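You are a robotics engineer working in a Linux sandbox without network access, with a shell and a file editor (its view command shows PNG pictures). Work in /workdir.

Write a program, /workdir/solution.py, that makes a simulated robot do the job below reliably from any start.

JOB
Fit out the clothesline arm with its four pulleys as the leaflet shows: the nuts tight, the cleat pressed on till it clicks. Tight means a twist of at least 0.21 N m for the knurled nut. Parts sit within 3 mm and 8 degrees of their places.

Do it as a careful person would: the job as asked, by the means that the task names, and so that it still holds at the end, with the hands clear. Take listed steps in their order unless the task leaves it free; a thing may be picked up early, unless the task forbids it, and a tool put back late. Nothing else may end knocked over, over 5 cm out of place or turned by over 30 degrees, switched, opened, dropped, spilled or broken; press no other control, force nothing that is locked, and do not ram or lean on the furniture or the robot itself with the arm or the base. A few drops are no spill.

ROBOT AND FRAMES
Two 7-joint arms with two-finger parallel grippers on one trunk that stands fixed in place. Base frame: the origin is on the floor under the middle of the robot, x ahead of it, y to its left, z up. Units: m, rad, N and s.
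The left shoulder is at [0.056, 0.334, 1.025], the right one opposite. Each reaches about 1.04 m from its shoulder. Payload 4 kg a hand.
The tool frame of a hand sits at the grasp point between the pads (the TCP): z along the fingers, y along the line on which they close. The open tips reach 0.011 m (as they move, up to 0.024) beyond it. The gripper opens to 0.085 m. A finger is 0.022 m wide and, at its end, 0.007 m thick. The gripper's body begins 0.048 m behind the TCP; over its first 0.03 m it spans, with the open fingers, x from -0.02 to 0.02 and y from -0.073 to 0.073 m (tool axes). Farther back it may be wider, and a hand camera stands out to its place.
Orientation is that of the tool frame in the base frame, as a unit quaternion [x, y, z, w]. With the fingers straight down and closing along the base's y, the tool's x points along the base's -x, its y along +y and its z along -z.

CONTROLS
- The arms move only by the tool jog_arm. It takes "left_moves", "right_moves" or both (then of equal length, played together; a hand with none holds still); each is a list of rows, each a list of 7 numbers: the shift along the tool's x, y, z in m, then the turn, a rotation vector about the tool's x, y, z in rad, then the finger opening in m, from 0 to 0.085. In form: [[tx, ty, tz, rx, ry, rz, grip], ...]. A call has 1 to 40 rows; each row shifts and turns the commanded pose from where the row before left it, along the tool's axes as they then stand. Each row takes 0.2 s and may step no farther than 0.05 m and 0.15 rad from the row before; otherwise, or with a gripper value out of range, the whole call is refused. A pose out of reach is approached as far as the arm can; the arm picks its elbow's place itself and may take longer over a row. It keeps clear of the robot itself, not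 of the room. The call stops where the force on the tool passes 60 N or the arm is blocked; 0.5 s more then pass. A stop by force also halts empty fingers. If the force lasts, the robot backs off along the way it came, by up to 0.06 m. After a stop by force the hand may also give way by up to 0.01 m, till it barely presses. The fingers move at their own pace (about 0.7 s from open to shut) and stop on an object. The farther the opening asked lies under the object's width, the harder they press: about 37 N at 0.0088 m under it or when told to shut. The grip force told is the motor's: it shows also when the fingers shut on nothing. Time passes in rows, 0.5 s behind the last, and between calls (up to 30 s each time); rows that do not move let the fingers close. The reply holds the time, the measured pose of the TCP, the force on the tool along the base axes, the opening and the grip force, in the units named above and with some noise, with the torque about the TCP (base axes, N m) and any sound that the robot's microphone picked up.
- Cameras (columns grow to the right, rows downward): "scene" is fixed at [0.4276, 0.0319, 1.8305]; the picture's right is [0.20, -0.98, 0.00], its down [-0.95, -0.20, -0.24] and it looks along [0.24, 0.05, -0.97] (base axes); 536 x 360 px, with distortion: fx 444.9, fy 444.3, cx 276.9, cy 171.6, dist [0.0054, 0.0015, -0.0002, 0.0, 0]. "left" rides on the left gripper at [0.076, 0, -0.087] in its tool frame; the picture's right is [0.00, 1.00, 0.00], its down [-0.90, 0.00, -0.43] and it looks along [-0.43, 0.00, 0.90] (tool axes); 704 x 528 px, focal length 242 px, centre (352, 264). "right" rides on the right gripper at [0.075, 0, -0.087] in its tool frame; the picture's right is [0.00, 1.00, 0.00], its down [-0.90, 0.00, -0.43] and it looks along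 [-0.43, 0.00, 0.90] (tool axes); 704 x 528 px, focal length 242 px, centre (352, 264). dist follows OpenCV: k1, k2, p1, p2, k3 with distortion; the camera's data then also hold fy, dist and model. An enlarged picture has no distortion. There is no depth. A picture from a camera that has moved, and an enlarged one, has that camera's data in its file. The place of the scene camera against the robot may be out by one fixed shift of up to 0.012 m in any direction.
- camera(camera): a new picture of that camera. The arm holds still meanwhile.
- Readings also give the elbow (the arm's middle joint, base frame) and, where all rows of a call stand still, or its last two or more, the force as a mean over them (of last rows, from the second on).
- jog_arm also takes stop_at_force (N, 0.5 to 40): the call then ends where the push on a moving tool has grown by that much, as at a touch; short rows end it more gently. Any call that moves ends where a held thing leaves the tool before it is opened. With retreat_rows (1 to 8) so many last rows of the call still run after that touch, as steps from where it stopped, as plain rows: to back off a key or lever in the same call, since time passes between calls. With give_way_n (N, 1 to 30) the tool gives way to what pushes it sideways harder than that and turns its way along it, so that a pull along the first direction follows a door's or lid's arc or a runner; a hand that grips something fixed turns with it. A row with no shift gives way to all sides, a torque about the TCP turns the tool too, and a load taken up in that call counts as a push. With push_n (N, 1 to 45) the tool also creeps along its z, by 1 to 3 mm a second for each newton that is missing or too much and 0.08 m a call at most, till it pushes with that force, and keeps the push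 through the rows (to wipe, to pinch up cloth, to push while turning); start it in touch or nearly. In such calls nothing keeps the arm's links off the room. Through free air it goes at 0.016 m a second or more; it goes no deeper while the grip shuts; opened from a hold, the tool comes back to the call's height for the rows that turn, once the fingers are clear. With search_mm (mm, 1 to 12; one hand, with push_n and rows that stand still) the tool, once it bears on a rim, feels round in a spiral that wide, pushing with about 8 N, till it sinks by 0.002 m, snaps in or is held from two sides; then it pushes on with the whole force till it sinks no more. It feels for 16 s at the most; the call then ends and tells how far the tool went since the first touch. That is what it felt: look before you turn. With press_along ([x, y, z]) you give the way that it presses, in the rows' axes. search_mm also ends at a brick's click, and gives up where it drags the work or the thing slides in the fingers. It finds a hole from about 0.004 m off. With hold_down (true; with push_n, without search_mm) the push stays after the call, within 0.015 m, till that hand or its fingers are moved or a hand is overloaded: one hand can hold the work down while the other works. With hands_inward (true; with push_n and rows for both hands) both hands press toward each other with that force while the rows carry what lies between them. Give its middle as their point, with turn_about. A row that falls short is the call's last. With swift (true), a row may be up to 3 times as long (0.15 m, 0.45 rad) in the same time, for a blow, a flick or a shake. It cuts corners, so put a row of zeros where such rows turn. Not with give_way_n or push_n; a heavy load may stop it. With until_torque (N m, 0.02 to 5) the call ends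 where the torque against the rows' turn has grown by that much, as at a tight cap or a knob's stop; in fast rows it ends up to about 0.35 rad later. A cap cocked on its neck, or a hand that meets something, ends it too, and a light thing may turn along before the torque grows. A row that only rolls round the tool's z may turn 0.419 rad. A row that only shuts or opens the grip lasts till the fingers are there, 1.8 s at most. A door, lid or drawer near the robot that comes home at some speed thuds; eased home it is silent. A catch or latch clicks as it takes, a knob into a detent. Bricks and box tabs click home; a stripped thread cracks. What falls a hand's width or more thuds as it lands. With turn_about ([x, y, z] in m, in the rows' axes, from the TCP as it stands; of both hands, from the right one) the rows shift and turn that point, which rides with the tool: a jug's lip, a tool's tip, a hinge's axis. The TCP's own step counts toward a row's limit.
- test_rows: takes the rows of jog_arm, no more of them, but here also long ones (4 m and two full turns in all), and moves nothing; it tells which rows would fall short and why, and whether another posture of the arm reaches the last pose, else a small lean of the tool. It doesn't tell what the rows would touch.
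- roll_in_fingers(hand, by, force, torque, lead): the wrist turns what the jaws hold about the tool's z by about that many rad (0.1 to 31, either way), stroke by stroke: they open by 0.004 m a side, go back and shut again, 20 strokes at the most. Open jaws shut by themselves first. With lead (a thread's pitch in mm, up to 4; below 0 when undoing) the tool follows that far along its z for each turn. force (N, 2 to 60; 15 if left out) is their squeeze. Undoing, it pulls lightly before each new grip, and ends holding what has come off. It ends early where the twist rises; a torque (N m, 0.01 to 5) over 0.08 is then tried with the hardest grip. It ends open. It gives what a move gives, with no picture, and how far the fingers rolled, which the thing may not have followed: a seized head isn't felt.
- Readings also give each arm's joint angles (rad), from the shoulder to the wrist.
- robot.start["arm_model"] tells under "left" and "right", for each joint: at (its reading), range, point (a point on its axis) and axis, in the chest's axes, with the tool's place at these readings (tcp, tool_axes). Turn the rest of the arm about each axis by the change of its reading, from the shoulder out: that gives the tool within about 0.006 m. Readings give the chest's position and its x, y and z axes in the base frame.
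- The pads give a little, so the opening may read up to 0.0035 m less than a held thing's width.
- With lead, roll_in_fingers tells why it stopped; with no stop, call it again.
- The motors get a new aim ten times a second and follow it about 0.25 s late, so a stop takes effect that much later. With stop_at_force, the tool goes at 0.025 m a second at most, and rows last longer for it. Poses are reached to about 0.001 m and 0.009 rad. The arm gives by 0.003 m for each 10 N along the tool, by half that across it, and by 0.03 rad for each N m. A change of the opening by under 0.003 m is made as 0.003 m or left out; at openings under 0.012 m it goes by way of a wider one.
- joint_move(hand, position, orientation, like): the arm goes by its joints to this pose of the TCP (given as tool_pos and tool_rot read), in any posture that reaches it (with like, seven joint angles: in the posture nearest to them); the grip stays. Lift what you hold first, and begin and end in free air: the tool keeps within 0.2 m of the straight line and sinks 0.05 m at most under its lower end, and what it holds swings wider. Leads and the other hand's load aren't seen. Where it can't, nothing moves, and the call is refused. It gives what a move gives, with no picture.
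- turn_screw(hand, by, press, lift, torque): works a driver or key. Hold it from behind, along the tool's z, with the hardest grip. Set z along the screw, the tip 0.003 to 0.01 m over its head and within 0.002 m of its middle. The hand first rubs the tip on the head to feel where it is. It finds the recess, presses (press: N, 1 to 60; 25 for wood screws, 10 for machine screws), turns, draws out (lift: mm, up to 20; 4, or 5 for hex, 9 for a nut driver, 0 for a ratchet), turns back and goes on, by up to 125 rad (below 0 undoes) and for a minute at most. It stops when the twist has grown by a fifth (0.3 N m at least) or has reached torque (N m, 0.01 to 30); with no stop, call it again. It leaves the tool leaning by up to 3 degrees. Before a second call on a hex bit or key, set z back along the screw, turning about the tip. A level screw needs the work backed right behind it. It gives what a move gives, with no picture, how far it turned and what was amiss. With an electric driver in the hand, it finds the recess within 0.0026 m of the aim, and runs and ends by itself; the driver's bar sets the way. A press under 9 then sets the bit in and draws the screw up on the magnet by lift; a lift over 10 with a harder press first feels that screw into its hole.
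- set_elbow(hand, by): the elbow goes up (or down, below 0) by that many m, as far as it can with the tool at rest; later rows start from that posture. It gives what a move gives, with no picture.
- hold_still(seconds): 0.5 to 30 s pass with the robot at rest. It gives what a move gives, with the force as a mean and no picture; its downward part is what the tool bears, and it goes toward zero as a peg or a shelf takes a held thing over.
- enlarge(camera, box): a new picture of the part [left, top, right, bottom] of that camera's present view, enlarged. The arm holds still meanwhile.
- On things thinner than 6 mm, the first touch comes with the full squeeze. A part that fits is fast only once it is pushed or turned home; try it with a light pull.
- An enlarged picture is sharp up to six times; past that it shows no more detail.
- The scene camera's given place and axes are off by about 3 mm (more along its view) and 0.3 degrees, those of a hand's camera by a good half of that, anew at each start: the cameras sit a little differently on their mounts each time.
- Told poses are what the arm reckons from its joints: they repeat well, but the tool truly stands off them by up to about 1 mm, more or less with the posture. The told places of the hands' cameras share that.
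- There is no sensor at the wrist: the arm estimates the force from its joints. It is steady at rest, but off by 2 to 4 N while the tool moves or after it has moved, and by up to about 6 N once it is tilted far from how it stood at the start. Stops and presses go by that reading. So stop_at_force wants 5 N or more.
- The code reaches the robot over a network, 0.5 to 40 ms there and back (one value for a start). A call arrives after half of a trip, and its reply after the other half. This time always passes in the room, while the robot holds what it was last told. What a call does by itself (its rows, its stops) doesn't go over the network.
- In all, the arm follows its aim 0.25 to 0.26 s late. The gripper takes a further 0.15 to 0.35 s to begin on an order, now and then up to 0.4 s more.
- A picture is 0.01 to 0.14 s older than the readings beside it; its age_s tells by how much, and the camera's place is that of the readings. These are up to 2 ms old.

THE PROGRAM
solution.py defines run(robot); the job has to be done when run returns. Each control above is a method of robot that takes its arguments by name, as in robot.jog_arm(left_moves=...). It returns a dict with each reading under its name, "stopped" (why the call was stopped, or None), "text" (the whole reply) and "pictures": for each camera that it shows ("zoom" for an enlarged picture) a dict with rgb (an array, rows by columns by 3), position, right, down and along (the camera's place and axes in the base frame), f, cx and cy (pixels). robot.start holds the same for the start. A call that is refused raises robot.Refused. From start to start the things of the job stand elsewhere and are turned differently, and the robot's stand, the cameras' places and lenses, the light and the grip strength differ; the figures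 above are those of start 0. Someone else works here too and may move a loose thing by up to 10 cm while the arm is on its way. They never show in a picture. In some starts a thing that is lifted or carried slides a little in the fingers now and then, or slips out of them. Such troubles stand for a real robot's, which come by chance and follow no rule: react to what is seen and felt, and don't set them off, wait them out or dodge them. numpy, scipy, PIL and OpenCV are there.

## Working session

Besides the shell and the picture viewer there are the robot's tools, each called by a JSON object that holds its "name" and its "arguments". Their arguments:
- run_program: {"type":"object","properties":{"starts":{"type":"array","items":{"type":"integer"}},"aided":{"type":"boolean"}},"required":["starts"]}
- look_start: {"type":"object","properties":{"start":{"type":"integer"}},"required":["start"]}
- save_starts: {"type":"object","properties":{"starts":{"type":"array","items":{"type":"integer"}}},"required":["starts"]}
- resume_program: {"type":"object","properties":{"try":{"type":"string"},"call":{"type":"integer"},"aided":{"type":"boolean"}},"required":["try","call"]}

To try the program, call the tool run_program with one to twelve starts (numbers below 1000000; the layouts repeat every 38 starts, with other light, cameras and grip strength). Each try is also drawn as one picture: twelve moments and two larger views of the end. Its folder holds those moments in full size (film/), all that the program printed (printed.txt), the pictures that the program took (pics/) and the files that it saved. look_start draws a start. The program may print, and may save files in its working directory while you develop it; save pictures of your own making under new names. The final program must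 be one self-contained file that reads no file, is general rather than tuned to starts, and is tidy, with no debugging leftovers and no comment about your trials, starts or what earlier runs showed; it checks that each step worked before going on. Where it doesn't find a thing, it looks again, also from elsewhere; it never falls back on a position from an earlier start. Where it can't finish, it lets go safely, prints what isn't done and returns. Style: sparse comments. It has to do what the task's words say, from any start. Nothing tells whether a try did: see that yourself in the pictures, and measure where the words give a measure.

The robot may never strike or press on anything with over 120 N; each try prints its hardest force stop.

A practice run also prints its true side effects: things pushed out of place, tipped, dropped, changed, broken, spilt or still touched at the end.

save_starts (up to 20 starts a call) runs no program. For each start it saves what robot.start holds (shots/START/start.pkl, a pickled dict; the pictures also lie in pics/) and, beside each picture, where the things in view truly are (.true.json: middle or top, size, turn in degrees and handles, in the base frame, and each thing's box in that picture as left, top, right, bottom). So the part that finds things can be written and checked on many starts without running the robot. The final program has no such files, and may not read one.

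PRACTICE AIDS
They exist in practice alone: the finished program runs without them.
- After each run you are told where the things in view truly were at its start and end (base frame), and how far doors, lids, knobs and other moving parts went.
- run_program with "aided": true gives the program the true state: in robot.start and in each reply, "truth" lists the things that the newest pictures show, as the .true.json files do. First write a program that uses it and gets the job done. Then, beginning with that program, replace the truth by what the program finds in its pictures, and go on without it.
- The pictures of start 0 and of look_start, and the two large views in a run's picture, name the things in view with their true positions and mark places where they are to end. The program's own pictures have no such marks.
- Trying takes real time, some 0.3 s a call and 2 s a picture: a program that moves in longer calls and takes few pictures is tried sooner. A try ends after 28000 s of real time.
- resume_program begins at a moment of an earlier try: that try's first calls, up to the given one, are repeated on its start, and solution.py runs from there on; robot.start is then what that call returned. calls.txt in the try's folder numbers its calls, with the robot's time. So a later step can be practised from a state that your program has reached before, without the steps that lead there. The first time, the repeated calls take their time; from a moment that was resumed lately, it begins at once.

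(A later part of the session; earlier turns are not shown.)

```bash
cd /workdir/dev; cat p3_job.py
```

```text
# ---------------------------------------------------------------- planning

LEANS = np.arange(0, 0.56, 0.05)


@dataclass(eq=False)
class Plan:
    hand: Hand
    thing: Thing
    lean: float
    crosswise: bool      # the jaws close along the thing's x axis
    take: float          # azimuths of the tool
    put: float
    cost: float

    @property
    def width(self):
        return jaw_width(self.thing.kind, self.crosswise)


def jaw_width(kind, crosswise):
    return 2 * kind.half[0] if crosswise else kind.width


def grasp_pose(thing, azimuth, lean, width):
    """With a lean the thing's axis runs near the pads' lowest corner, so that they meet all of it."""
    axes, aside = tool_axes(azimuth, lean), 7 * MM * min(1.0, lean / 0.3)
    anchor = thing.foot + (thing.kind.tips + (11 * MM - aside) * np.sin(lean)) * UP
    return Pose(anchor - axes @ (-aside, 0, fingertip(width)), axes)


def clearance(points, obstacles):
    return min((float(thing.distance(points).min()) for thing in obstacles), default=1.0)


def best_azimuth(hand, thing, lean, crosswise, margin, obstacles):
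    """The cost and the azimuth of the best way to have the thing between the jaws."""
    bearing, width = hand.bearing(thing.pos), jaw_width(thing.kind, crosswise)
    if thing.kind.period:
        offsets = wrap(thing.yaw + crosswise * np.pi / 2 + np.array([0, np.pi]) - bearing)
    else:
        offsets = np.radians(np.arange(-90, 91, 10))
    gripper = gripper_points(width + 2 * margin)
    near = [other for other in obstacles if other.distance(thing.foot) < 0.12]
    best = (np.inf, 0.0)
    for offset in offsets[np.abs(offsets) < 2.3]:
        pose = grasp_pose(thing, bearing + offset, lean, width)
        span = hand.span(pose)
        if span > REACH or hand.span(pose.at(TABLE + 0.085)) > STRETCH - 4 * MM:
            continue
        room = clearance(pose.pos + gripper @ pose.rot.T, near)
        if room > 0.5 * MM:
            cost = 0.2 * offset ** 2 + max(0, 6 - room / MM) + 40 * max(0, span - 0.69)
            best = min(best, (cost, bearing + offset))
    return best


def plan_move(hand, thing, goal, obstacles, leans, crosswise=False):
    obstacles = [other for other in obstacles if other is not thing]
    plans = []
    for lean in leans:
        taking = best_azimuth(hand, thing, lean, crosswise, thing.kind.margin, obstacles)
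        putting = best_azimuth(hand, goal, lean, crosswise, 3 * MM, obstacles)
        cost = taking[0] + putting[0] + 6 * lean + crosswise
        if np.isfinite(cost):
            plans.append(Plan(hand, thing, lean, crosswise, taking[1], putting[1], cost))
    return plans


def tool_pose_for(held, goal, azimuth):
    """Where the tool must be for the held thing to stand upright at goal, turned near azimuth."""
    level = Pose(goal.pos, held.rot.T)
    spin = azimuth - level.angles[0]
    if held.kind.period:
        spin = goal.yaw + np.round((spin - goal.yaw) / held.kind.period) * held.kind.period
    axes = turn(spin * UP) @ level.rot
    return Pose(goal.pos - axes @ held.pos, axes)


# ---------------------------------------------------------------- what is where

LEFT_SIDE, RIGHT_SIDE, MIDDLE = (0.62, 0.32), (0.62, -0.24), (0.64, 0.06)
ELSEWHERE = ((0.52, 0.46), (0.52, -0.38), (0.52, -0.02), (0.74, 0.40), (0.74, -0.30), (0.74, 0.12))


def places_of(kind):
    return (4,) if kind is CLEAT else (0, 1, 2, 3)


class Bench:
    """Knows where the rail, the trays and the parts are, and finds them again."""

    def __init__(self, robot):
        self.left, self.right = self.hands = Hand(robot, "left"), Hand(robot, "right")
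        self.rail = None
        self.trays, self.loose, self.fitted = [], [], []

    def use(self, hand):
        (self.right if hand is self.left else self.left).park()
        return hand

    def overview(self, station):
        x, y = station
        hand = self.use(self.left if y > 0 else self.right)
        hand.travel(Pose(np.array([x - 0.17, y, 1.05]), tool_axes(0.0, 0.35)), HOVER + 0.03)
        return hand.look(np.array([x, y, TABLE]), 0.24)

    def take_stock(self, station):
        view, centre, span = self.overview(station), np.array([*station, TABLE]), (0.25, 0.37)
        tray = match(view, TRAY, centre + TRAY.height * UP, span, 2 * MM, all_yaws(TRAY, np.radians(1.5)))[0]
        if tray.score > 0.6:
            self.trays = [other for other in self.trays if other.distance(tray.foot) > 0] + [tray]
        found = [thing for thing in scan_parts(view, centre, span) if not self.on_rail(thing)]
        unseen = [thing for thing in self.loose if not view.inside(view.project(thing.pos), 50)]
        self.loose = found + [thing for thing in unseen if all(other.distance(thing.foot) > 0 for other in found)]

    def parts(self, kind):
        return [thing for thing in self.loose if thing.kind is kind]

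    def search(self, kind):
        """Looks from one place after another till all the loose parts of this kind are seen."""
        wanted = sum((kind, place) not in self.fitted for place in places_of(kind))
        sides = (LEFT_SIDE, MIDDLE, RIGHT_SIDE)
        for count, station in enumerate((sides if kind in (BUSH, PULLEY) else sides[::-1]) + ELSEWHERE):
            self.take_stock(station)
            if len(self.parts(kind)) >= (wanted if count < 2 else 1):
                return

    def on_rail(self, thing):
        return any(norm(flat(thing.pos - self.seat(kind, place).pos)) < 0.025 for kind, place in self.fitted)

    def floor(self, point):
        return TRAY_FLOOR if any(tray.distance(at_height(point, TABLE)) < 0 for tray in self.trays) else TABLE

    def post(self, place):
        kind = PEG if place == 4 else STUD
        return upright(kind, at_height(self.rail.point(PLACES[place]), TABLE + kind.height), self.rail.yaw)

    def seat(self, kind, place):
        yaw = self.rail.yaw + (np.pi / 2 if kind is CLEAT else 0)
        return upright(kind, at_height(self.rail.point(PLACES[place]), TABLE + kind.seat), yaw)

    def obstacles(self, but_place=None):
        x, y = TRAY.half[0] - 3 * MM, TRAY.half[1] - 3 * MM
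        rims = [block(tray.point(*middle), half, tray.yaw) for tray in self.trays for side in (-1, 1)
                for middle, half in (((side * x, 0), (3 * MM, y)), ((0, side * y), (x, 3 * MM)))]
        rail = [block(self.rail.point(TUBE_MIDDLE), TUBE.half, self.rail.yaw),
                block(at_height(self.rail.point(-0.054), TABLE + 0.06), (0.002, 0.045), self.rail.yaw)]
        posts = [self.post(place) for place in range(5) if place != but_place]
        fitted = [self.seat(kind, place) for kind, place in self.fitted if place != but_place]
        return rims + rail + posts + fitted + self.loose

    def sight_post(self, hand, place):
        """The top of the post, or of the nut that hides it, or None."""
        post = self.post(place)
        view = hand.look(post.pos, 24 * MM)
        found = locate(view, self.seat(NUT, place) if (NUT, place) in self.fitted else post, 10 * MM, hand, swing=0.1)
        return found if found.score > 0.5 else None

    def find_rail(self):
        """Finds the rail from high up, then takes its line from two studs seen closely."""
        before = self.rail
        for station in (MIDDLE, (0.60, 0.16), (0.66, -0.06)):
            for self.rail in scan_rail(self.overview(station), np.array([*station, TABLE]), (0.22, 0.22), before):
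                if self.align_rail():
                    return
        self.rail = before
        raise Trouble("the clothesline arm was not found")

    def stand_over(self, place, rather):
        """Brings a camera over this post and returns its hand."""
        post = self.post(place)
        hand = self.use(min(self.hands, key=lambda hand: max(norm(flat(post.pos - hand.shoulder)), 0.8)
                            + MM * (hand is not rather)))
        pose = Pose(at_height(post.pos, HOVER + 0.01), tool_axes(hand.bearing(post.pos), 0.25))
        hand.travel(pose.shifted(-0.06 * pose.heading), HOVER + 0.01)
        return hand

    def align_rail(self):
        tips = {}
        for place in (0, 2, 1, 3):
            found = self.sight_post(self.stand_over(place, self.left), place)
            if found is not None:
                tips[place] = found.pos
            if len(tips) == 2:
                first, last = sorted(tips)
                along = flat(tips[last] - tips[first])
                if abs(norm(along) - PLACES[last] + PLACES[first]) > 3 * MM:
                    return False
                origin = tips[first] - PLACES[first] * along / norm(along)
                self.rail = upright(TUBE, at_height(origin, TABLE + TUBE.height), np.arctan2(along[1], along[0]))
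                return True
        return False

    def sight_part(self, hand, kind, place):
        """The part of this kind that is on the post, at its seat or stuck above it, or None."""
        seat = self.seat(kind, place)
        view = hand.look(seat.pos + 5 * MM * UP, max(kind.half) + 18 * MM)
        tries = [refine(view, replace(seat, pos=seat.pos + above * UP), (0.5, 0.5, 15), (0.03, 0.03), hand,
                        reaches=WIDE) for above in np.arange(-2.5, 17, 2.5) * MM]
        found = max(tries, key=lambda thing: thing.score - 0.05 * norm(flat(thing.pos - seat.pos)) / MM)
        return found if found.score > 0.55 else None

    def get_ready(self):
        for hand, kind, side in ((self.right, NUT, RIGHT_SIDE), (self.left, PULLEY, LEFT_SIDE)):
            for attempt, aside in enumerate((0, 0, 0.1, -0.1)):
                self.take_stock((side[0], side[1] + aside))
                targets = sorted(self.parts(kind), key=lambda thing: norm(thing.pos - hand.shoulder))
                if targets and calibrate(self.use(hand), targets[attempt % 2 % len(targets)]):
                    break
            else:
                raise Trouble(f"no {kind.name} was seen clearly")
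            self.take_stock(side)
        self.find_rail()

    def spare_spot(self, kind):
        """A bare place on the table that both hands reach."""
        corner, shape, cell = np.array([0.36, -0.25]), (120, 170), 3 * MM
        edges, seen = self.overview(MIDDLE).slopes(corner, shape, cell, TABLE)
        bare = cv2.distanceTransform(((np.abs(edges) < 0.02 ** 2) & seen).astype(np.uint8), cv2.DIST_L2, 5) * cell
        spots = np.stack(np.broadcast_arrays(corner[0] + cell * np.arange(shape[0])[:, None],
                                             corner[1] + cell * np.arange(shape[1])[None], TABLE), -1)
        room = np.min([thing.distance(spots) for thing in self.obstacles() + self.trays], axis=0)
        far = np.max([np.linalg.norm((spots - hand.shoulder)[..., :2], axis=-1) for hand in self.hands], axis=0)
        merit = np.minimum(bare, 0.06) + np.minimum(room, 0.08) - 0.1 * np.abs(far - 0.6) - (far > 0.68)
        best = spots[np.unravel_index(merit.argmax(), shape)]
        return upright(kind, best + kind.height * UP, self.seat(kind, 0).yaw)


# ---------------------------------------------------------------- the job

PITCH = 1.25 * MM
NUT_TORQUE = 0.33
STROKE = 4.6
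FLANGE = 2 * MM
PUSHING_WIDTH = {BUSH: 16 * MM, PULLEY: 19 * MM, GUARD: 12 * MM, CLEAT: 0.0}
# A part is on its post when it stops no higher than this above its seat.
ENTERED = {BUSH: 24 * MM, PULLEY: 20 * MM, GUARD: 5 * MM, NUT: 7.8 * MM, CLEAT: 4 * MM}


class Job(Bench):
    def __init__(self, robot):
        super().__init__(robot)
        self.source = None    # where the load came from, and the tool's azimuth there

    # ------------------------------------------------------------ gripping and carrying

    def grip(self, hand, thing, azimuth, lean, width):
        pose = grasp_pose(thing, azimuth, lean, width)
        hand.travel(pose.shifted((thing.kind.height - thing.kind.tips + 6 * MM) * UP), HOVER)
        hand.move(pose, step=0.005, stop_at_force=8)
        if hand.pose.pos[2] > pose.pos[2] + 2.5 * MM:
            raise Trouble(f"the fingers met something beside the {thing.kind.name}")
        hand.set_grip(0)
        if not -4.5 * MM < hand.width - width < 2.5 * MM:
            hand.set_grip(max(width, hand.width) + 10 * MM)
            raise Trouble(f"the {thing.kind.name} was not gripped")

    def plan_grip(self, thing, place, leans):
        """Readies the hand that best grips what stands at this place of the rail."""
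        plans = [plan for hand in self.hands
                 for plan in plan_move(hand, thing, thing, self.obstacles(but_place=place), leans)]
        if not plans:
            raise Trouble(f"the {thing.kind.name} is out of reach")
        plan = min(plans, key=lambda plan: plan.cost)
        self.use(plan.hand).grip = min(OPEN, plan.width + 2 * thing.kind.margin)
        return plan

    def take(self, plan):
        hand, thing, kind = self.use(plan.hand), plan.thing, plan.thing.kind
        thing.pos = at_height(thing.pos, self.floor(thing.pos) + kind.height)
        pose = grasp_pose(thing, plan.take, plan.lean, plan.width)
        hand.grip = min(OPEN, plan.width + 2 * kind.margin)
        hand.travel(pose.at(HOVER).shifted(-0.07 * pose.heading), HOVER)
        view = hand.look(thing.pos, max(kind.half) + 15 * MM)
        found = locate(view, thing, 12 * MM, hand)
        if found.score < 0.55 or not right_colour(view, found):
            raise Trouble(f"the {kind.name} is not where it was")
        azimuth = plan.take + wrap(found.yaw - thing.yaw)
        thing.pos, thing.rot = at_height(found.pos, thing.pos[2]), found.rot
        self.grip(hand, thing, azimuth, plan.lean, plan.width)
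        self.loose.remove(thing)
        self.source = thing, azimuth
        hand.note_hold(thing if kind.period else upright(kind, thing.pos, azimuth))

    def carrying_height(self, hand):
        return CLEAR + hand.pose.pos[2] - hand.load.foot[2]

    def let_go(self, hand):
        hand.set_grip(hand.width + 7 * MM)
        hand.held = None
        hand.rise(HOVER)

    def put_down(self, hand, goal, azimuth):
        pose = tool_pose_for(hand.held, goal, azimuth)
        hand.travel(pose.shifted(15 * MM * UP), self.carrying_height(hand), 0.03)
        if hand.lower(pose, 6) < -4 * MM:
            raise Trouble(f"there is nothing to set the {goal.kind.name} on")
        self.let_go(hand)
        self.loose.append(goal)

    # ------------------------------------------------------------ mounting

    def thread_on(self, hand, place, azimuth):
        """Lowers the load onto its post till it meets something; returns the tool's pose at the seat."""
        kind = hand.held.kind
        for _ in range(4):
            height = self.carrying_height(hand)
            pose = tool_pose_for(hand.held, self.seat(kind, place), azimuth)
            hand.travel(pose.at(height).shifted(-0.075 * pose.heading), height, 0.03)
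            post = self.sight_post(hand, place)
            if post is None or norm(post.pos - self.post(place).pos) > 5 * MM:
                raise Trouble("the clothesline arm is not where it was")
            self.rail.pos += flat(post.pos - self.post(place).pos)
            seat = self.seat(kind, place)
            hand.check_hold()
            hover = (post.pos[2] - seat.foot[2] + 4 * MM) * UP
            hand.travel(tool_pose_for(hand.held, seat, azimuth).shifted(hover), height, 0.025)
            hand.check_hold()
            pose = tool_pose_for(hand.held, seat, azimuth)
            hand.move(pose.at(hand.aim.pos[2] - MM))
            gap = hand.lower(pose, 6)
            print(kind.name, place, "gap", round(gap / MM, 1), "entry", (hand.pose.pos - pose.pos) / MM)
            if gap < -4 * MM:
                raise Trouble(f"the {kind.name} found no seat")
            if gap < ENTERED[kind] or not hand.loaded:
                return pose
        raise Trouble(f"the {kind.name} does not go onto its post")

    def push_home(self, hand, kind, place, above, firmly):
        """Presses on the part with both fingertips; returns the hand and how far above its seat it ends."""
        seat, width = self.seat(kind, place), PUSHING_WIDTH[kind]
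        top = seat.foot + FLANGE * UP if kind is BUSH else seat.pos
        plans = []
        for other in self.hands:
            for lean in LEANS:
                axes = tool_axes(other.bearing(top), lean)
                pose = Pose(top + 11 * MM * np.sin(lean) * UP - fingertip(width) * axes[:, 2], axes)
                if other.span(pose.shifted(0.02 * UP)) < REACH + 5 * MM:
                    plans.append((lean + 0.12 * (other is not hand), other, pose))
        if not plans:
            raise Trouble(f"the {kind.name} is out of reach")
        _, hand, pose = min(plans, key=lambda plan: plan[0])
        self.use(hand).set_grip(width)
        hand.travel(pose.shifted((max(above, 0) + 5 * MM) * UP), HOVER)
        gap = hand.press(pose, 36)
        if firmly and not self.is_home(kind, gap):
            gap = hand.bear_down(pose, 48)
        hand.rise(HOVER)
        return hand, gap

    def is_home(self, kind, gap):
        return any(hand.clicks for hand in self.hands) if kind is CLEAT else gap < 1.3 * MM

    def see_home(self, hand, kind, place, gap):
        """Makes sure that the part is on its post and right down; gap is what the hand has felt."""
        for attempt in range(5):
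            found = self.sight_part(hand, kind, place) or self.sight_part(self.stand_over(place, hand), kind, place)
            if found is None:
                raise Trouble(f"the {kind.name} is not on its post")
            above = found.pos[2] - self.seat(kind, place).pos[2]
            print("above", round(above / MM, 1), "gap", round(gap / MM, 1))
            if above < 4 * MM and self.is_home(kind, gap):
                return
            if kind is NUT or attempt == 4:
                raise Unfinished(f"the {kind.name} does not go home")
            hand, gap = self.push_home(hand, kind, place, max(above, gap), firmly=attempt > 0)

    def mount(self, plan, place):
        hand, kind = plan.hand, plan.thing.kind
        for other in self.hands:
            other.clicks = 0
        pose = self.thread_on(hand, place, plan.put)
        if kind is NUT:
            self.run_down(hand, place)
            return self.tighten(hand, place)
        if kind is CLEAT and not hand.clicks:
            hand.press(pose, 32)
        gap = hand.pose.pos[2] - pose.pos[2]
        self.let_go(hand)
        return self.see_home(hand, kind, place, gap)

    def run_down(self, hand, place):
        """Spins the nut most of the way down in long strokes."""
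        firm, slack = NUT.width - 3 * MM, NUT.width + 8 * MM
        to_go = 2 * np.pi * (STUD.height + NUT.height - NUT.seat - 1.6 * MM) / PITCH
        stroke = STROKE / 2 + wrap(hand.aim.angles[0] - hand.bearing(self.post(place).pos))
        hand.held = None
        while to_go > 1:
            stroke = min(stroke, to_go)
            to_go -= stroke
            back = min(STROKE, max(to_go, 3.0))
            rows = ([[0, 0, 0, 0, 0, 0, firm], [0, 0, PITCH * stroke / (2 * np.pi), 0, 0, 0, firm]]
                    + hand.turn_rows(stroke, firm) + [[0, 0, 0, 0, 0, 0, slack]] + hand.turn_rows(-back, slack))
            hand.grip = slack
            if hand.jog(rows)["stopped"]:
                break
            stroke = back

    def tighten(self, hand, place):
        """Turns the nut between the jaws on till it takes the torque."""
        for _ in range(5):
            reply = hand.roll_in_fingers(by=31, lead=PITCH / MM, torque=NUT_TORQUE)
            tight = "torque asked" in (reply["stopped"] or "")
            if tight:
                break
        hand.rise(HOVER)
        self.see_home(hand, NUT, place, 0.0)
        if not tight:
            raise Unfinished("a nut does not come tight")

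    def take_up_again(self, kind, place):
        """Finishes a part that is on its post already; False if there is none."""
        hand = self.stand_over(place, self.left)
        found = self.sight_part(hand, kind, place)
        if found is None:
            return False
        if kind is NUT:
            nut = upright(NUT, found.pos)
            plan = self.plan_grip(nut, place, (0.0,))
            self.grip(plan.hand, nut, plan.take, 0.0, NUT.width)
            self.tighten(plan.hand, place)
        else:
            self.see_home(hand, kind, place, 2 * MM)
        return True

    # ------------------------------------------------------------ the steps

    def bring_rail_near(self):
        """Drags the rail closer if some stud is out of reach for an upright hand."""
        studs = np.array([self.post(place).foot for place in range(4)])

        def farthest(shift):
            return np.min([np.linalg.norm((studs + shift - hand.shoulder)[:, :2], axis=1)
                           for hand in self.hands], axis=0).max()

        if farthest(np.zeros(3)) < 0.695:
            return
        corners = np.array([self.rail.point(x, y, -TUBE.height) for x, half in ((-0.056, 0.045), (0.313, 0.029))
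                            for y in (-half, 0, half)])

        def cost(shift):
            swept = corners + np.linspace(0.3, 1, 5)[:, None, None] * shift
            room = min((tray.distance(swept).min() for tray in self.trays), default=1.0)
            return norm(shift) + 30 * max(0, farthest(shift) - 0.68) + 5 * max(0, 8 * MM - room)

        shift = min((np.array([x, y, 0]) * MM for x in range(-160, 1, 5) for y in range(-60, 61, 5)), key=cost)
        handle = ([self.post(1)] + [self.seat(kind, 1) for kind, place in self.fitted if place == 1])[-1]
        plan = self.plan_grip(handle, 1, LEANS)
        hand = plan.hand
        self.grip(hand, handle, plan.take, plan.lean, plan.width)
        hand.move(hand.aim.shifted(shift), step=0.008)
        self.let_go(hand)
        self.find_rail()

    def try_to_fit(self, kind, place):
        self.bring_rail_near()
        if not self.parts(kind):
            raise Trouble(f"no loose {kind.name} is in sight")
        seat, obstacles = self.seat(kind, place), self.obstacles(but_place=place)

        def direct(parts):
            return [plan for hand in self.hands for thing in parts
                    for plan in plan_move(hand, thing, seat, obstacles, (0.0,) if kind is NUT else LEANS)]

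        plans = direct(self.parts(kind))
        if not plans:
            spot = self.spare_spot(kind)
            plans = [plan for hand in self.hands for thing in self.parts(kind) for crosswise in {False, kind is GUARD}
                     for plan in plan_move(hand, thing, spot, self.obstacles(), LEANS, crosswise)]
            if not plans or not direct([spot]):
                raise Trouble(f"no {kind.name} can be brought to its place")
            plan = min(plans, key=lambda plan: plan.cost)
            self.take(plan)
            self.put_down(plan.hand, spot, plan.put)
            plans = direct([spot])
        plan = min(plans, key=lambda plan: plan.cost)
        self.take(plan)
        self.mount(plan, place)

    def free_hands(self):
        """Puts back what is still held and lifts the hands off the work."""
        for hand in self.hands:
            if hand.loaded:
                with suppress(Trouble):
                    self.put_down(hand, *self.source)
            if not hand.loaded:
                hand.held = None
            hand.rise(HOVER)

    def fit(self, kind, place):
        for attempts_left in range(5, -1, -1):
            try:
                if attempts_left == 5:
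                    self.try_to_fit(kind, place)
                else:
                    self.find_rail()
                    if not self.take_up_again(kind, place):
                        self.search(kind)
                        self.try_to_fit(kind, place)
                self.fitted.append((kind, place))
                return
            except Trouble as trouble:
                if not attempts_left:
                    raise Unfinished(trouble) from trouble
                print(f"{trouble}; trying again")
                self.free_hands()


def run(robot):
    job = Job(robot)
    steps = [(kind, place) for kind in PARTS for place in places_of(kind)]
    try:
        job.get_ready()
        for kind, place in steps:
            job.fit(kind, place)
    except (Trouble, Unfinished, robot.Refused) as reason:
        missing = ", ".join(f"{kind.name} {place + 1}" for kind, place in steps if (kind, place) not in job.fitted)
        print(f"Stopped: {reason}. Not fitted: {missing}.")
    job.free_hands()
    for hand in job.hands:
        hand.rise(HOVER + 0.08)
```

```bash
cd /workdir/dev; cat hooks.py mk.sh ed.py state.py xlib.py show.py
```

```text
# ---- development hooks
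import pickle, time
np.set_printoptions(precision=2, suppress=True, linewidth=220)
LOG = []; T0 = time.time()
class Spy:
    def __init__(s, robot):
        s.r = robot; s.start = robot.start; s.Refused = robot.Refused; s.n = 0; s.last = robot.start; s.truth = robot.start.get('truth')
    def __getattr__(s, name):
        f = getattr(s.r, name)
        def call(**k):
            r = f(**k); s.n += 1; s.last = r
            if r.get('truth'): s.truth = r['truth']
            if name not in ('enlarge', 'camera'):
                side = k.get('hand') or ('left' if 'left_moves' in k else 'right')
                opts = {a: b for a, b in k.items() if not a.endswith('_moves') and a != 'hand'}
                extra = [l for l in r['text'].split('\n') if l and not l.startswith(('left_', 'right_', 'chest', 'clock', 'left joints', 'right joints', 'truth'))]
                note(f"  #{s.n} {name[:4]} {side[0]} n{len(k.get(side + '_moves', []))} t{r['clock']} r{time.time() - T0:.0f} p{np.array(r[side + '_tool_pos']) * 1e3} w{r[side + '_grip_width'] * 1e3:.1f} F{np.array(r[side + '_ft_force'])} T{np.array(r[side + '_ft_torque'])} q6 {r[side + '_joint angles'][5]:.2f} q7 {r[side + '_joint angles'][6]:.2f} {opts or ''} {(r['stopped'] or '')[:90]} {[l[:200] for l in extra if l != r['stopped']] or ''}")
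            return r
        return call
NOTES = []
def note(*a):
    NOTES.append(' '.join(str(x) for x in a))
def tell(t):
    tilt = np.degrees(np.arccos(np.clip(abs(t.rot[2, 2]), -1, 1)))
    return f"{t.kind.name} {t.pos * 1e3} yaw {np.degrees(t.yaw):.1f} tilt {tilt:.1f} s{t.score:.2f}"
_look = Hand.look
def look(self, point, radius):
    v = _look(self, point, radius); v.n = SPY.n
    LOG.append(dict(what='view', n=v.n, side=self.side, pos=v.pos, rot=v.rot, f=v.f, centre=v.centre, tpos=self.pose.pos, trot=self.pose.rot, width=self.width, truth=SPY.truth))
    return v
Hand.look = look
_refine = refine
def refine(view, thing, loose, *a, **k):
    out = _refine(view, thing, loose, *a, **k)
    LOG.append(dict(what='fit', n=view.n, kind=thing.kind.name, pos0=thing.pos, rot0=thing.rot, pos=out.pos, rot=out.rot, score=out.score, loose=loose))
    note(f"    @{view.n} fit {tell(out)} d{(out.pos - thing.pos) * 1e3} from s{thing.score:.2f}")
    return out
_calibrate = calibrate
def calibrate(hand, target):
    ok = _calibrate(hand, target)
    note('CAL', hand.side, ok, (hand.lens - LENS) * 1e3, Rotation.from_matrix(LENS_AXES.T @ hand.lens_axes).as_rotvec() * 1e3)
    return ok
_run = run
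def run(robot):
    global SPY
    SPY = Spy(robot)
    t0 = time.process_time()
    try:
        (DEV or _run)(SPY)
    except Exception:
        import traceback; print(traceback.format_exc()[-900:]); note(traceback.format_exc())
    note('cpu', time.process_time() - t0)
    note('TRUTH', [(t['name'][-6:], [int(round(c * 1e3)) for c in t['centre']], t['tilt']) for t in SPY.truth or []])
    open('notes.txt', 'w').write('\n'.join(NOTES) + '\n')
    pickle.dump(LOG, open('log.pkl', 'wb'))
DEV = None
def _wrap(name):
    f = getattr(Job, name)
    def g(self, *a, **k):
        txt = ' '.join(x.name if isinstance(x, Kind) else f"{x.hand.side} {tell(x.thing)} lean {x.lean:.2f} cross {x.crosswise} take {x.take:.2f} put {x.put:.2f} cost {x.cost:.1f}" if isinstance(x, Plan) else tell(x) if isinstance(x, Thing) else str(x) if isinstance(x, (int, float)) else '' for x in a)
        note(name.upper(), f'[{SPY.n}]', txt)
        if name == 'fit':
            LOG.append(dict(what='state', n=SPY.n, state=dump_state(self)))
        try:
            out = f(self, *a, **k)
        except Trouble as e:
            if not getattr(e, 'told', 0): note('TROUBLE', name, e); e.told = 1
            raise
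        if name == 'take_stock': note('  stock', [(t.kind.name[0:2], int(t.pos[0] * 1e3), int(t.pos[1] * 1e3), int(t.score * 100)) for t in self.trays + self.loose])
        if name == 'find_rail': note('  rail', tell(self.rail))
        if isinstance(out, Thing): note('  ->', tell(out), Rotation.from_matrix(out.rot).as_rotvec())
        return out
    setattr(Job, name, g)
def _wraph(name):
    f = getattr(Hand, name)
    def g(h, *a):
        before = h.held
        note(name.upper(), f'[{SPY.n}]')
        f(h, *a)
        if h.held is not before: note('  held' if name == 'note_hold' else 'SLID', h.held.kind.name, h.held.pos * 1e3, Pose(0, h.held.rot.T).angles, f's{h.held.score:.2f} w{h.width * 1e3:.1f} par', h.parallax * 1e3)
    setattr(Hand, name, g)
_wraph('note_hold'); _wraph('check_hold')
def dump_state(job):
    global T_
    T = lambda t: (t.kind.name, t.pos.tolist(), t.yaw)
    return dict(rail=T(job.rail), trays=[T(t) for t in job.trays], loose=[T(t) for t in job.loose], fitted=[(k.name, p) for k, p in job.fitted], cams=[(h.lens.tolist(), h.lens_axes.tolist(), {k: h.optics[k] for k in ('f', 'cx', 'cy')}) for h in job.hands])
for _n in ('fit', 'take', 'mount', 'put_down', 'take_stock', 'find_rail', 'spare_spot', 'push_home', 'free_hands', 'sight_part', 'take_up_again'):
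    _wrap(_n)
def print(*a):
    import builtins
    note('PRINT', *a)
    if len(a) == 1: builtins.print(*a)
def restore(robot, st):
    K = {k.name: k for k in (BUSH, PULLEY, GUARD, NUT, CLEAT, TRAY, TUBE)}
    T = lambda t: upright(K[t[0]], t[1], t[2])
    robot.start = dict(robot.start)
    robot.start['pictures'] = {s: dict(c[2], rgb=np.zeros((528, 704, 3), np.uint8)) for s, c in zip(('left', 'right'), st['cams'])}
    job = Job(robot)
    job.rail = T(st['rail']); job.trays = [T(t) for t in st['trays']]; job.loose = [T(t) for t in st['loose']]
    job.fitted = [(K[k], p) for k, p in st['fitted']]
    for h, c in zip(job.hands, st['cams']):
        h.lens, h.lens_axes = np.array(c[0]), np.array(c[1]); h.grip = min(OPEN, h.width)
    return job
#!/bin/bash
# mk.sh [experiment]  -> solution.py with hooks;  mk.sh final -> without
cd /workdir/dev
if [ "$1" = final ]; then cat p1_vision.py p2_hand.py p3_job.py > ../solution.py; else cat p1_vision.py p2_hand.py p3_job.py hooks.py $1 > ../solution.py; fi
cat p1_vision.py p2_hand.py p3_job.py > sol.py
python3 -m pyflakes sol.py 2>/dev/null; python3 -c "import ast;ast.parse(open('/workdir/solution.py').read())"
def rep(s, a, b):
    assert s.count(a) == 1, (s.count(a), a)
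    return s.replace(a, b)
def between(s, a, b, new):
    i = s.index(a); j = s.index(b, i)
    return s[:i] + new + s[j:]
# state.py run n  -> prints STATE literal of the last state logged at or before call n
import sys,pickle,glob
r=sorted(glob.glob(f'/workdir/runs/*{sys.argv[1]}*'))[-1]
S=[e for e in pickle.load(open(r+'/log.pkl','rb')) if e['what']=='state' and e['n']<=int(sys.argv[2])][-1]
print('STATE =',repr(S['state']).replace('np.float64','float'))
def near_truth(p):
    return [(t['name'][-4:], [int(round(c * 1e3)) for c in t['centre']], t['yaw'], t['tilt']) for t in SPY.truth if norm(flat(np.array(t['centre']) - p)) < 0.02]
def tiltfit(hand, t):
    g = refine(hand.look(t.pos, 35 * MM), t, (1, 1, 2), (0.1, 0.1), hand, reaches=(2, 1.4, 1, 0.6, 0.35))
    return g
def over(job, place):
    seat, obstacles = job.seat(PULLEY, place), job.obstacles(but_place=place)
    plan = min((p for t in job.parts(PULLEY) for p in plan_move(job.left, t, seat, obstacles, LEANS)), key=lambda p: p.cost)
    job.take(plan); hand = plan.hand
    height = job.carrying_height(hand)
    pose = tool_pose_for(hand.held, seat, plan.put)
    hand.travel(pose.at(height).shifted(-0.075 * pose.heading), height, 0.03)
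    post = job.sight_post(hand, place)
    job.rail.pos += flat(post.pos - job.post(place).pos)
    b = job.seat(BUSH, place); f = refine(hand.look(b.pos, 22 * MM), b, (1, 1, 0), hand=hand)
    print('bush off', (f.pos - b.pos) / MM, f.score)
    seat = job.seat(PULLEY, place)
    pose = tool_pose_for(hand.held, seat, plan.put)
    hand.travel(pose.shifted(31 * MM * UP), height, 0.025)
    return plan, hand, seat, pose
import pickle,sys,glob,importlib
from sol import *
from v0 import sheet
np.set_printoptions(precision=2,suppress=True,linewidth=200)
KINDS={k.name:k for k in globals().copy().values() if isinstance(k,Kind)}
def folder(r):
    return r if '/' in r else sorted(glob.glob(f'/workdir/runs/*{r}'))[-1]
def load(r):
    r=folder(r);log=pickle.load(open(r+'/log.pkl','rb'))
    files=sorted(glob.glob(r+'/pics/*_zoom.png'),key=lambda p:int(p.split('/')[-1].split('_')[0]))
    views=[e for e in log if e['what']=='view']
    for e,f in zip(views[::-1],files[::-1]): e['file']=f
    return r,log
def view_of(r,e,off=0):
    rgb=cv2.imread(e['file'])[...,::-1].copy()
    v=View(dict(rgb=rgb,f=e['f'],cx=e['centre'][0],cy=e['centre'][1]),e['pos'],e['rot']);v.n=e['n'];return v
def hand_of(e):
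    h=Hand.__new__(Hand);h.pose=Pose(e['tpos'],e['trot']);h.width=e['width'];return h
def draw(im,v,t,col=(255,0,0)):
    for p in v.project(t.pos+t.kind.edges[:,:3]@t.rot.T):
        if abs(p).max()<3000: cv2.circle(im,(int(p[0]*8),int(p[1]*8)),10,col,-1,cv2.LINE_AA,3)
if __name__=='__main__':
    r,log=load(sys.argv[1]);cols=int(sys.argv[2]);sc=float(sys.argv[3]);want=[]
    for a in sys.argv[4:]:
        lo,_,hi=a.partition('-');want+=range(int(lo),int(hi or lo)+1)
    ims=[]
    for e in log:
        if e['what']=='view' and e['n'] in want:
            v=view_of(r,e);im=v.rgb.copy();txt=str(e['n'])
            for f in log:
                if f['what']=='fit' and f['n']==e['n']:
                    draw(im,v,Thing(KINDS[f['kind']],f['pos'],f['rot']));txt+=f" {f['kind'][:3]}{f['score']:.2f}"
            cv2.putText(im,txt,(5,30),0,1,(255,255,0),2);ims.append(im)
    sheet(ims,'/tmp/a.png',cols,sc)
```

```bash
cd /workdir/runs; ls | tail -15; grep -n "TROUBLE" 020_start*/notes.txt | cut -c1-160; cd 020_start3; grep -n "PUSH_HOME" notes.txt | head -20
```

```text
018_start6
018_start9
019_start3
020_start0
020_start1
020_start11
020_start12
020_start15
020_start2
020_start3
020_start4
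020_start5
020_start6
020_start8
020_start9
020_start0/notes.txt:73:TROUBLE take the bush was not gripped
020_start1/notes.txt:801:TROUBLE take the nut was not gripped
020_start1/notes.txt:829:TROUBLE take_up_again the nut was not gripped
020_start11/notes.txt:141:TROUBLE take the bush is not where it was
020_start11/notes.txt:255:TROUBLE take the pulley is not where it was
020_start11/notes.txt:282:TROUBLE take the pulley is not where it was
020_start11/notes.txt:425:TROUBLE take the pulley is not where it was
020_start11/notes.txt:452:TROUBLE take the pulley is not where it was
020_start11/notes.txt:967:TROUBLE take the cleat is not where it was
020_start15/notes.txt:157:TROUBLE take the right hand did not get there: out of reach
020_start15/notes.txt:453:TROUBLE take the pulley was not gripped
020_start3/notes.txt:128:TROUBLE take the bush was not gripped
020_start4/notes.txt:157:TROUBLE take the bush was not gripped
020_start6/notes.txt:718:TROUBLE take the nut was not gripped
020_start6/notes.txt:924:TROUBLE take the cleat is not where it was
020_start8/notes.txt:72:TROUBLE mount the left hand did not get there: stopped in row 5 (left hand): the held thing left the tool; the commanded pose is now the
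020_start8/notes.txt:103:TROUBLE take the bush was not gripped
320:PUSH_HOME [165]  pulley 0 0.01445102029972345
378:PUSH_HOME [186]  pulley 1 0.015000000156518145
436:PUSH_HOME [207]  pulley 2 0.013000719187074461
495:PUSH_HOME [229]  pulley 3 0.014799428296590866
512:PUSH_HOME [235]  pulley 3 0.005694964234059574
534:PUSH_HOME [246]  pulley 3 0.004855572030321276
556:PUSH_HOME [257]  pulley 3 0.004664427755810441
```

```bash
cd /workdir/runs; sed -n 456,580p 020_start3/notes.txt | grep -v "@" | cut -c1-260
```

```text
  #216 jog_ l n4 t305.0 r424 p[775.4 434.8 786.1] w64.0 F[-2.   0.3  2.3] T[ 0.   -0.18  0.04] q6 1.07 q7 -0.01   
  #217 jog_ l n4 t306.4 r425 p[774.7 434.7 766.5] w64.0 F[-0.8 -0.4  1.5] T[ 0.07 -0.09  0.13] q6 1.03 q7 -0.01 {'stop_at_force': 8}  
  #218 jog_ l n1 t308.2 r427 p[774.7 434.6 766.8] w53.7 F[-0.9 -0.4  1.3] T[ 0.06 -0.11  0.14] q6 1.03 q7 -0.01   
NOTE_HOLD [218]
  held pulley [-0.87  0.    7.76] [ 0.    0.   -0.15] s0.91 w53.7 par [-0.29  0.29 -0.04]
MOUNT [219] left pulley [774.93 435.05 759.  ] yaw 0.0 tilt 0.0 s0.77 lean 0.15 cross False take 0.14 put -0.55 cost 2.3 3
  #220 jog_ l n20 t312.8 r434 p[622. -10. 831.] w53.2 F[0.4 2.2 0.3] T[-0.23  0.13  0.04] q6 0.95 q7 -0.08   
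CHECK_HOLD [221]
  #223 jog_ l n5 t314.4 r437 p[685.5 -50.  814.2] w53.2 F[-0.5  2.2  1.4] T[-0.22  0.01  0.06] q6 1.16 q7 -0.05   
CHECK_HOLD [223]
  #225 jog_ l n1 t315.2 r439 p[685.5 -48.7 812.6] w53.2 F[0.1 1.7 1.3] T[-0.16  0.09  0.07] q6 1.16 q7 -0.05   
  #226 jog_ l n15 t317.7 r442 p[685.6 -49.1 797.6] w53.2 F[-0.5  2.8  2.4] T[-0.28  0.   -0.01] q6 1.13 q7 -0.05 {'stop_at_force': 6} stopped in row 10 (left hand): the force on the tool changed by as much as was asked; the  
PRINT pulley 3 gap 14.8 entry [ 0.21  0.32 14.8 ]
  #227 jog_ l n1 t319.1 r444 p[685.6 -49.1 797.6] w59.9 F[-0.5  2.7  2.1] T[-0.26  0.01  0.  ] q6 1.13 q7 -0.05   
  #228 jog_ l n2 t320.2 r444 p[686.  -49.7 832.4] w59.9 F[-1.3 -0.1 -0.4] T[ 0.12 -0.14  0.03] q6 1.20 q7 -0.04   
SIGHT_PART [228]  pulley 3
  -> pulley [685.61 -49.1  789.57] yaw -75.1 tilt 0.5 s0.89 [-0.    0.01 -1.31]
PRINT above 14.6 gap 14.8
PUSH_HOME [229]  pulley 3 0.014799428296590866
  #230 jog_ l n1 t321.8 r446 p[686.3 -49.6 832.9] w18.9 F[-1.3  0.  -0.4] T[ 0.11 -0.12  0.03] q6 1.20 q7 -0.04   
  #231 jog_ l n2 t322.8 r447 p[683.9 -48.  820.2] w18.9 F[-1.1 -0.1  0.6] T[ 0.18 -0.15  0.01] q6 1.30 q7 -0.03   
  #232 jog_ l n21 t327.5 r458 p[680.7 -46.9 803.2] w19.2 F[-2.9  1.3 34.7] T[0.12 0.11 0.06] q6 1.16 q7 -0.05 {'stop_at_force': 36}  
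  #233 jog_ l n1 t328.2 r460 p[680.8 -47.  803.7] w18.9 F[-0.4  0.3  0.9] T[0.08 0.03 0.07] q6 1.25 q7 -0.04   
  #234 jog_ l n2 t329.1 r461 p[680.9 -47.3 832.9] w18.9 F[-0.6  0.6 -0.8] T[ 0.09 -0.07 -0.02] q6 1.31 q7 -0.04   
SIGHT_PART [234]  pulley 3
  -> pulley [684.74 -49.37 780.69] yaw -75.2 tilt 6.2 s0.95 [ 0.01 -0.12 -1.31]
PRINT above 5.7 gap 3.4
PUSH_HOME [235]  pulley 3 0.005694964234059574
  #236 jog_ l n1 t330.1 r463 p[680.9 -47.1 832.7] w18.9 F[-0.6  0.7 -0.9] T[ 0.09 -0.08 -0.01] q6 1.31 q7 -0.04   
  #237 jog_ l n2 t331.2 r464 p[683.9 -47.8 810.9] w18.9 F[-1.6  0.1  1.5] T[ 0.14 -0.25 -0.07] q6 1.28 q7 -0.04   
  #238 jog_ l n17 t335.1 r473 p[680.9 -46.9 803. ] w19.2 F[-1.6  1.6 34.5] T[-0.16 -0.08  0.22] q6 1.14 q7 -0.05 {'stop_at_force': 36}  
  #239 jog_ l n1 t336.0 r476 p[680.4 -46.9 803.3] w18.9 F[-1.1  0.4  2.6] T[0.1  0.01 0.03] q6 1.23 q7 -0.04   
  #240 jog_ l n7 t337.9 r480 p[679.2 -46.  802.8] w18.9 F[ 1.9 -2.1 24.2] T[ 0.07 -0.05  0.06] q6 1.14 q7 -0.05 {'stop_at_force': 40}  
  #241 jog_ l n1 t338.6 r482 p[679.1 -45.9 802.8] w18.9 F[ 1.6 -1.4 27.6] T[ 0.08 -0.01  0.06] q6 1.14 q7 -0.05 {'stop_at_force': 40}  
  #242 jog_ l n1 t339.3 r484 p[678.9 -46.  802.7] w18.9 F[ 1.5 -1.2 30.7] T[ 0.13 -0.01  0.07] q6 1.13 q7 -0.05 {'stop_at_force': 40}  
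  #243 jog_ l n1 t340.0 r486 p[678.8 -45.9 802.7] w19.2 F[ 2.5 -2.2 34. ] T[0.15 0.02 0.08] q6 1.12 q7 -0.05 {'stop_at_force': 40}  
  #244 jog_ l n1 t341.2 r489 p[678.7 -45.5 802.7] w18.9 F[0.3 0.6 2.7] T[0.08 0.19 0.05] q6 1.11 q7 -0.05 {'stop_at_force': 40} stopped in row 1 (left hand): the arm was blocked (hand on something outside); the command ['stops so far: 1']
  #245 jog_ l n2 t342.1 r491 p[679.2 -45.7 832.2] w18.9 F[1.4 0.7 1.7] T[ 0.11  0.25 -0.04] q6 1.17 q7 -0.05   ['stops so far: 1']
SIGHT_PART [245]  pulley 3
  -> pulley [684.85 -49.49 779.86] yaw -75.2 tilt 6.0 s0.99 [ 0.01 -0.11 -1.31]
PRINT above 4.9 gap 2.4
PUSH_HOME [246]  pulley 3 0.004855572030321276
  #247 jog_ l n1 t343.2 r493 p[679.3 -45.7 832.3] w18.9 F[1.2 0.8 1.8] T[ 0.11  0.24 -0.02] q6 1.17 q7 -0.05   ['stops so far: 1']
  #248 jog_ l n2 t344.1 r493 p[684.3 -49.  812.3] w18.9 F[-0.2  0.3  2.6] T[0.08 0.11 0.11] q6 1.27 q7 -0.04   ['stops so far: 1']
  #249 jog_ l n17 t348.0 r503 p[681.1 -47.1 802.8] w19.2 F[-1.7  0.9 34.2] T[ 0.11 -0.01  0.11] q6 1.15 q7 -0.05 {'stop_at_force': 36}  ['stops so far: 1']
  #250 jog_ l n1 t348.7 r505 p[680.9 -47.1 803.2] w18.9 F[-0.5  0.1  2. ] T[ 0.09 -0.03  0.07] q6 1.24 q7 -0.04   ['stops so far: 1']
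  #251 jog_ l n7 t350.6 r513 p[680.1 -46.8 802.8] w18.9 F[ 3.5 -2.  24.9] T[ 0.09 -0.08 -0.02] q6 1.15 q7 -0.05 {'stop_at_force': 40}  ['stops so far: 1']
  #252 jog_ l n1 t351.3 r516 p[680.  -46.8 802.8] w19.2 F[ 3.6 -1.4 28. ] T[ 0.07 -0.03 -0.03] q6 1.14 q7 -0.05 {'stop_at_force': 40}  ['stops so far: 1']
  #253 jog_ l n1 t352.0 r518 p[679.9 -46.8 802.7] w19.2 F[ 3.2 -2.2 31.1] T[ 0.12  0.03 -0.05] q6 1.13 q7 -0.05 {'stop_at_force': 40}  ['stops so far: 1']
  #254 jog_ l n1 t352.8 r520 p[679.8 -46.8 802.7] w19.2 F[ 3.4 -1.8 34.8] T[ 0.12  0.03 -0.04] q6 1.12 q7 -0.05 {'stop_at_force': 40}  ['stops so far: 1']
  #255 jog_ l n1 t353.9 r524 p[679.5 -46.3 802.5] w18.9 F[-0.8  0.6  2.3] T[0.13 0.03 0.01] q6 1.11 q7 -0.05 {'stop_at_force': 40} stopped in row 1 (left hand): the arm was blocked (hand on something outside); the command ['stops so far: 2']
  #256 jog_ l n2 t354.9 r525 p[680.  -46.3 833.2] w18.9 F[-0.4  0.9 -0.4] T[-0.05  0.14 -0.02] q6 1.17 q7 -0.04   ['stops so far: 2']
SIGHT_PART [256]  pulley 3
  -> pulley [684.85 -49.61 779.66] yaw -75.2 tilt 5.9 s0.99 [ 0.01 -0.11 -1.31]
PRINT above 4.7 gap 2.2
PUSH_HOME [257]  pulley 3 0.004664427755810441
  #258 jog_ l n1 t355.9 r528 p[680.2 -46.3 832.9] w18.9 F[-0.4  1.2 -0.3] T[-0.08  0.16 -0.02] q6 1.17 q7 -0.04   ['stops so far: 2']
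  #259 jog_ l n2 t356.8 r528 p[684.6 -48.7 810.1] w18.9 F[-1.  -0.3 -0.1] T[ 0.11 -0.05 -0.09] q6 1.26 q7 -0.04   ['stops so far: 2']
  #260 jog_ l n17 t360.7 r538 p[680.6 -46.7 802.3] w19.2 F[-1.8  0.1 34. ] T[0.17 0.11 0.14] q6 1.15 q7 -0.04 {'stop_at_force': 36}  ['stops so far: 2']
  #261 jog_ l n1 t361.4 r540 p[680.2 -46.6 803. ] w18.9 F[-1.3 -0.8  2. ] T[ 0.2  -0.01  0.16] q6 1.24 q7 -0.04   ['stops so far: 2']
  #262 jog_ l n7 t363.3 r546 p[679.2 -46.1 802.4] w18.9 F[ 2.1 -2.8 23. ] T[ 0.16 -0.24  0.13] q6 1.15 q7 -0.04 {'stop_at_force': 40}  ['stops so far: 2']
  #263 jog_ l n1 t364.0 r548 p[679.  -46.1 802.4] w18.9 F[ 1.6 -2.2 27.3] T[ 0.17 -0.21  0.12] q6 1.14 q7 -0.05 {'stop_at_force': 40}  ['stops so far: 2']
  #264 jog_ l n1 t364.7 r551 p[678.7 -46.  802.3] w18.9 F[ 3.  -3.1 30.3] T[ 0.17 -0.23  0.1 ] q6 1.12 q7 -0.05 {'stop_at_force': 40}  ['stops so far: 2']
  #265 jog_ l n1 t365.4 r553 p[678.4 -45.7 802.1] w19.2 F[ 3.5 -2.8 32.8] T[ 0.14 -0.2   0.05] q6 1.11 q7 -0.05 {'stop_at_force': 40}  ['stops so far: 2']
  #266 jog_ l n1 t366.6 r557 p[678.4 -45.6 802.2] w18.9 F[-0.2 -0.4  1.9] T[0.19 0.09 0.03] q6 1.10 q7 -0.05 {'stop_at_force': 40} stopped in row 1 (left hand): the arm was blocked (hand on something outside); the command ['stops so far: 3']
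  #267 jog_ l n2 t367.6 r559 p[678.6 -46.1 832.8] w18.9 F[0.7 2.  1. ] T[-0.24  0.13 -0.17] q6 1.17 q7 -0.04   ['stops so far: 3']
SIGHT_PART [267]  pulley 3
  -> pulley [684.74 -49.77 779.19] yaw -75.2 tilt 5.8 s0.99 [ 0.01 -0.11 -1.31]
PRINT above 4.2 gap 1.9
PRINT Stopped: the pulley does not go home. Not fitted: pulley 4, guard 1, guard 2, guard 3, guard 4, nut 1, nut 2, nut 3, nut 4, cleat 5.
FREE_HANDS [268] 
  #269 jog_ l n5 t369.4 r561 p[678.9 -46.  912.8] w18.9 F[-0.8  0.   0.2] T[ 0.06 -0.05  0.06] q6 1.37 q7 -0.03   ['stops so far: 3']
```

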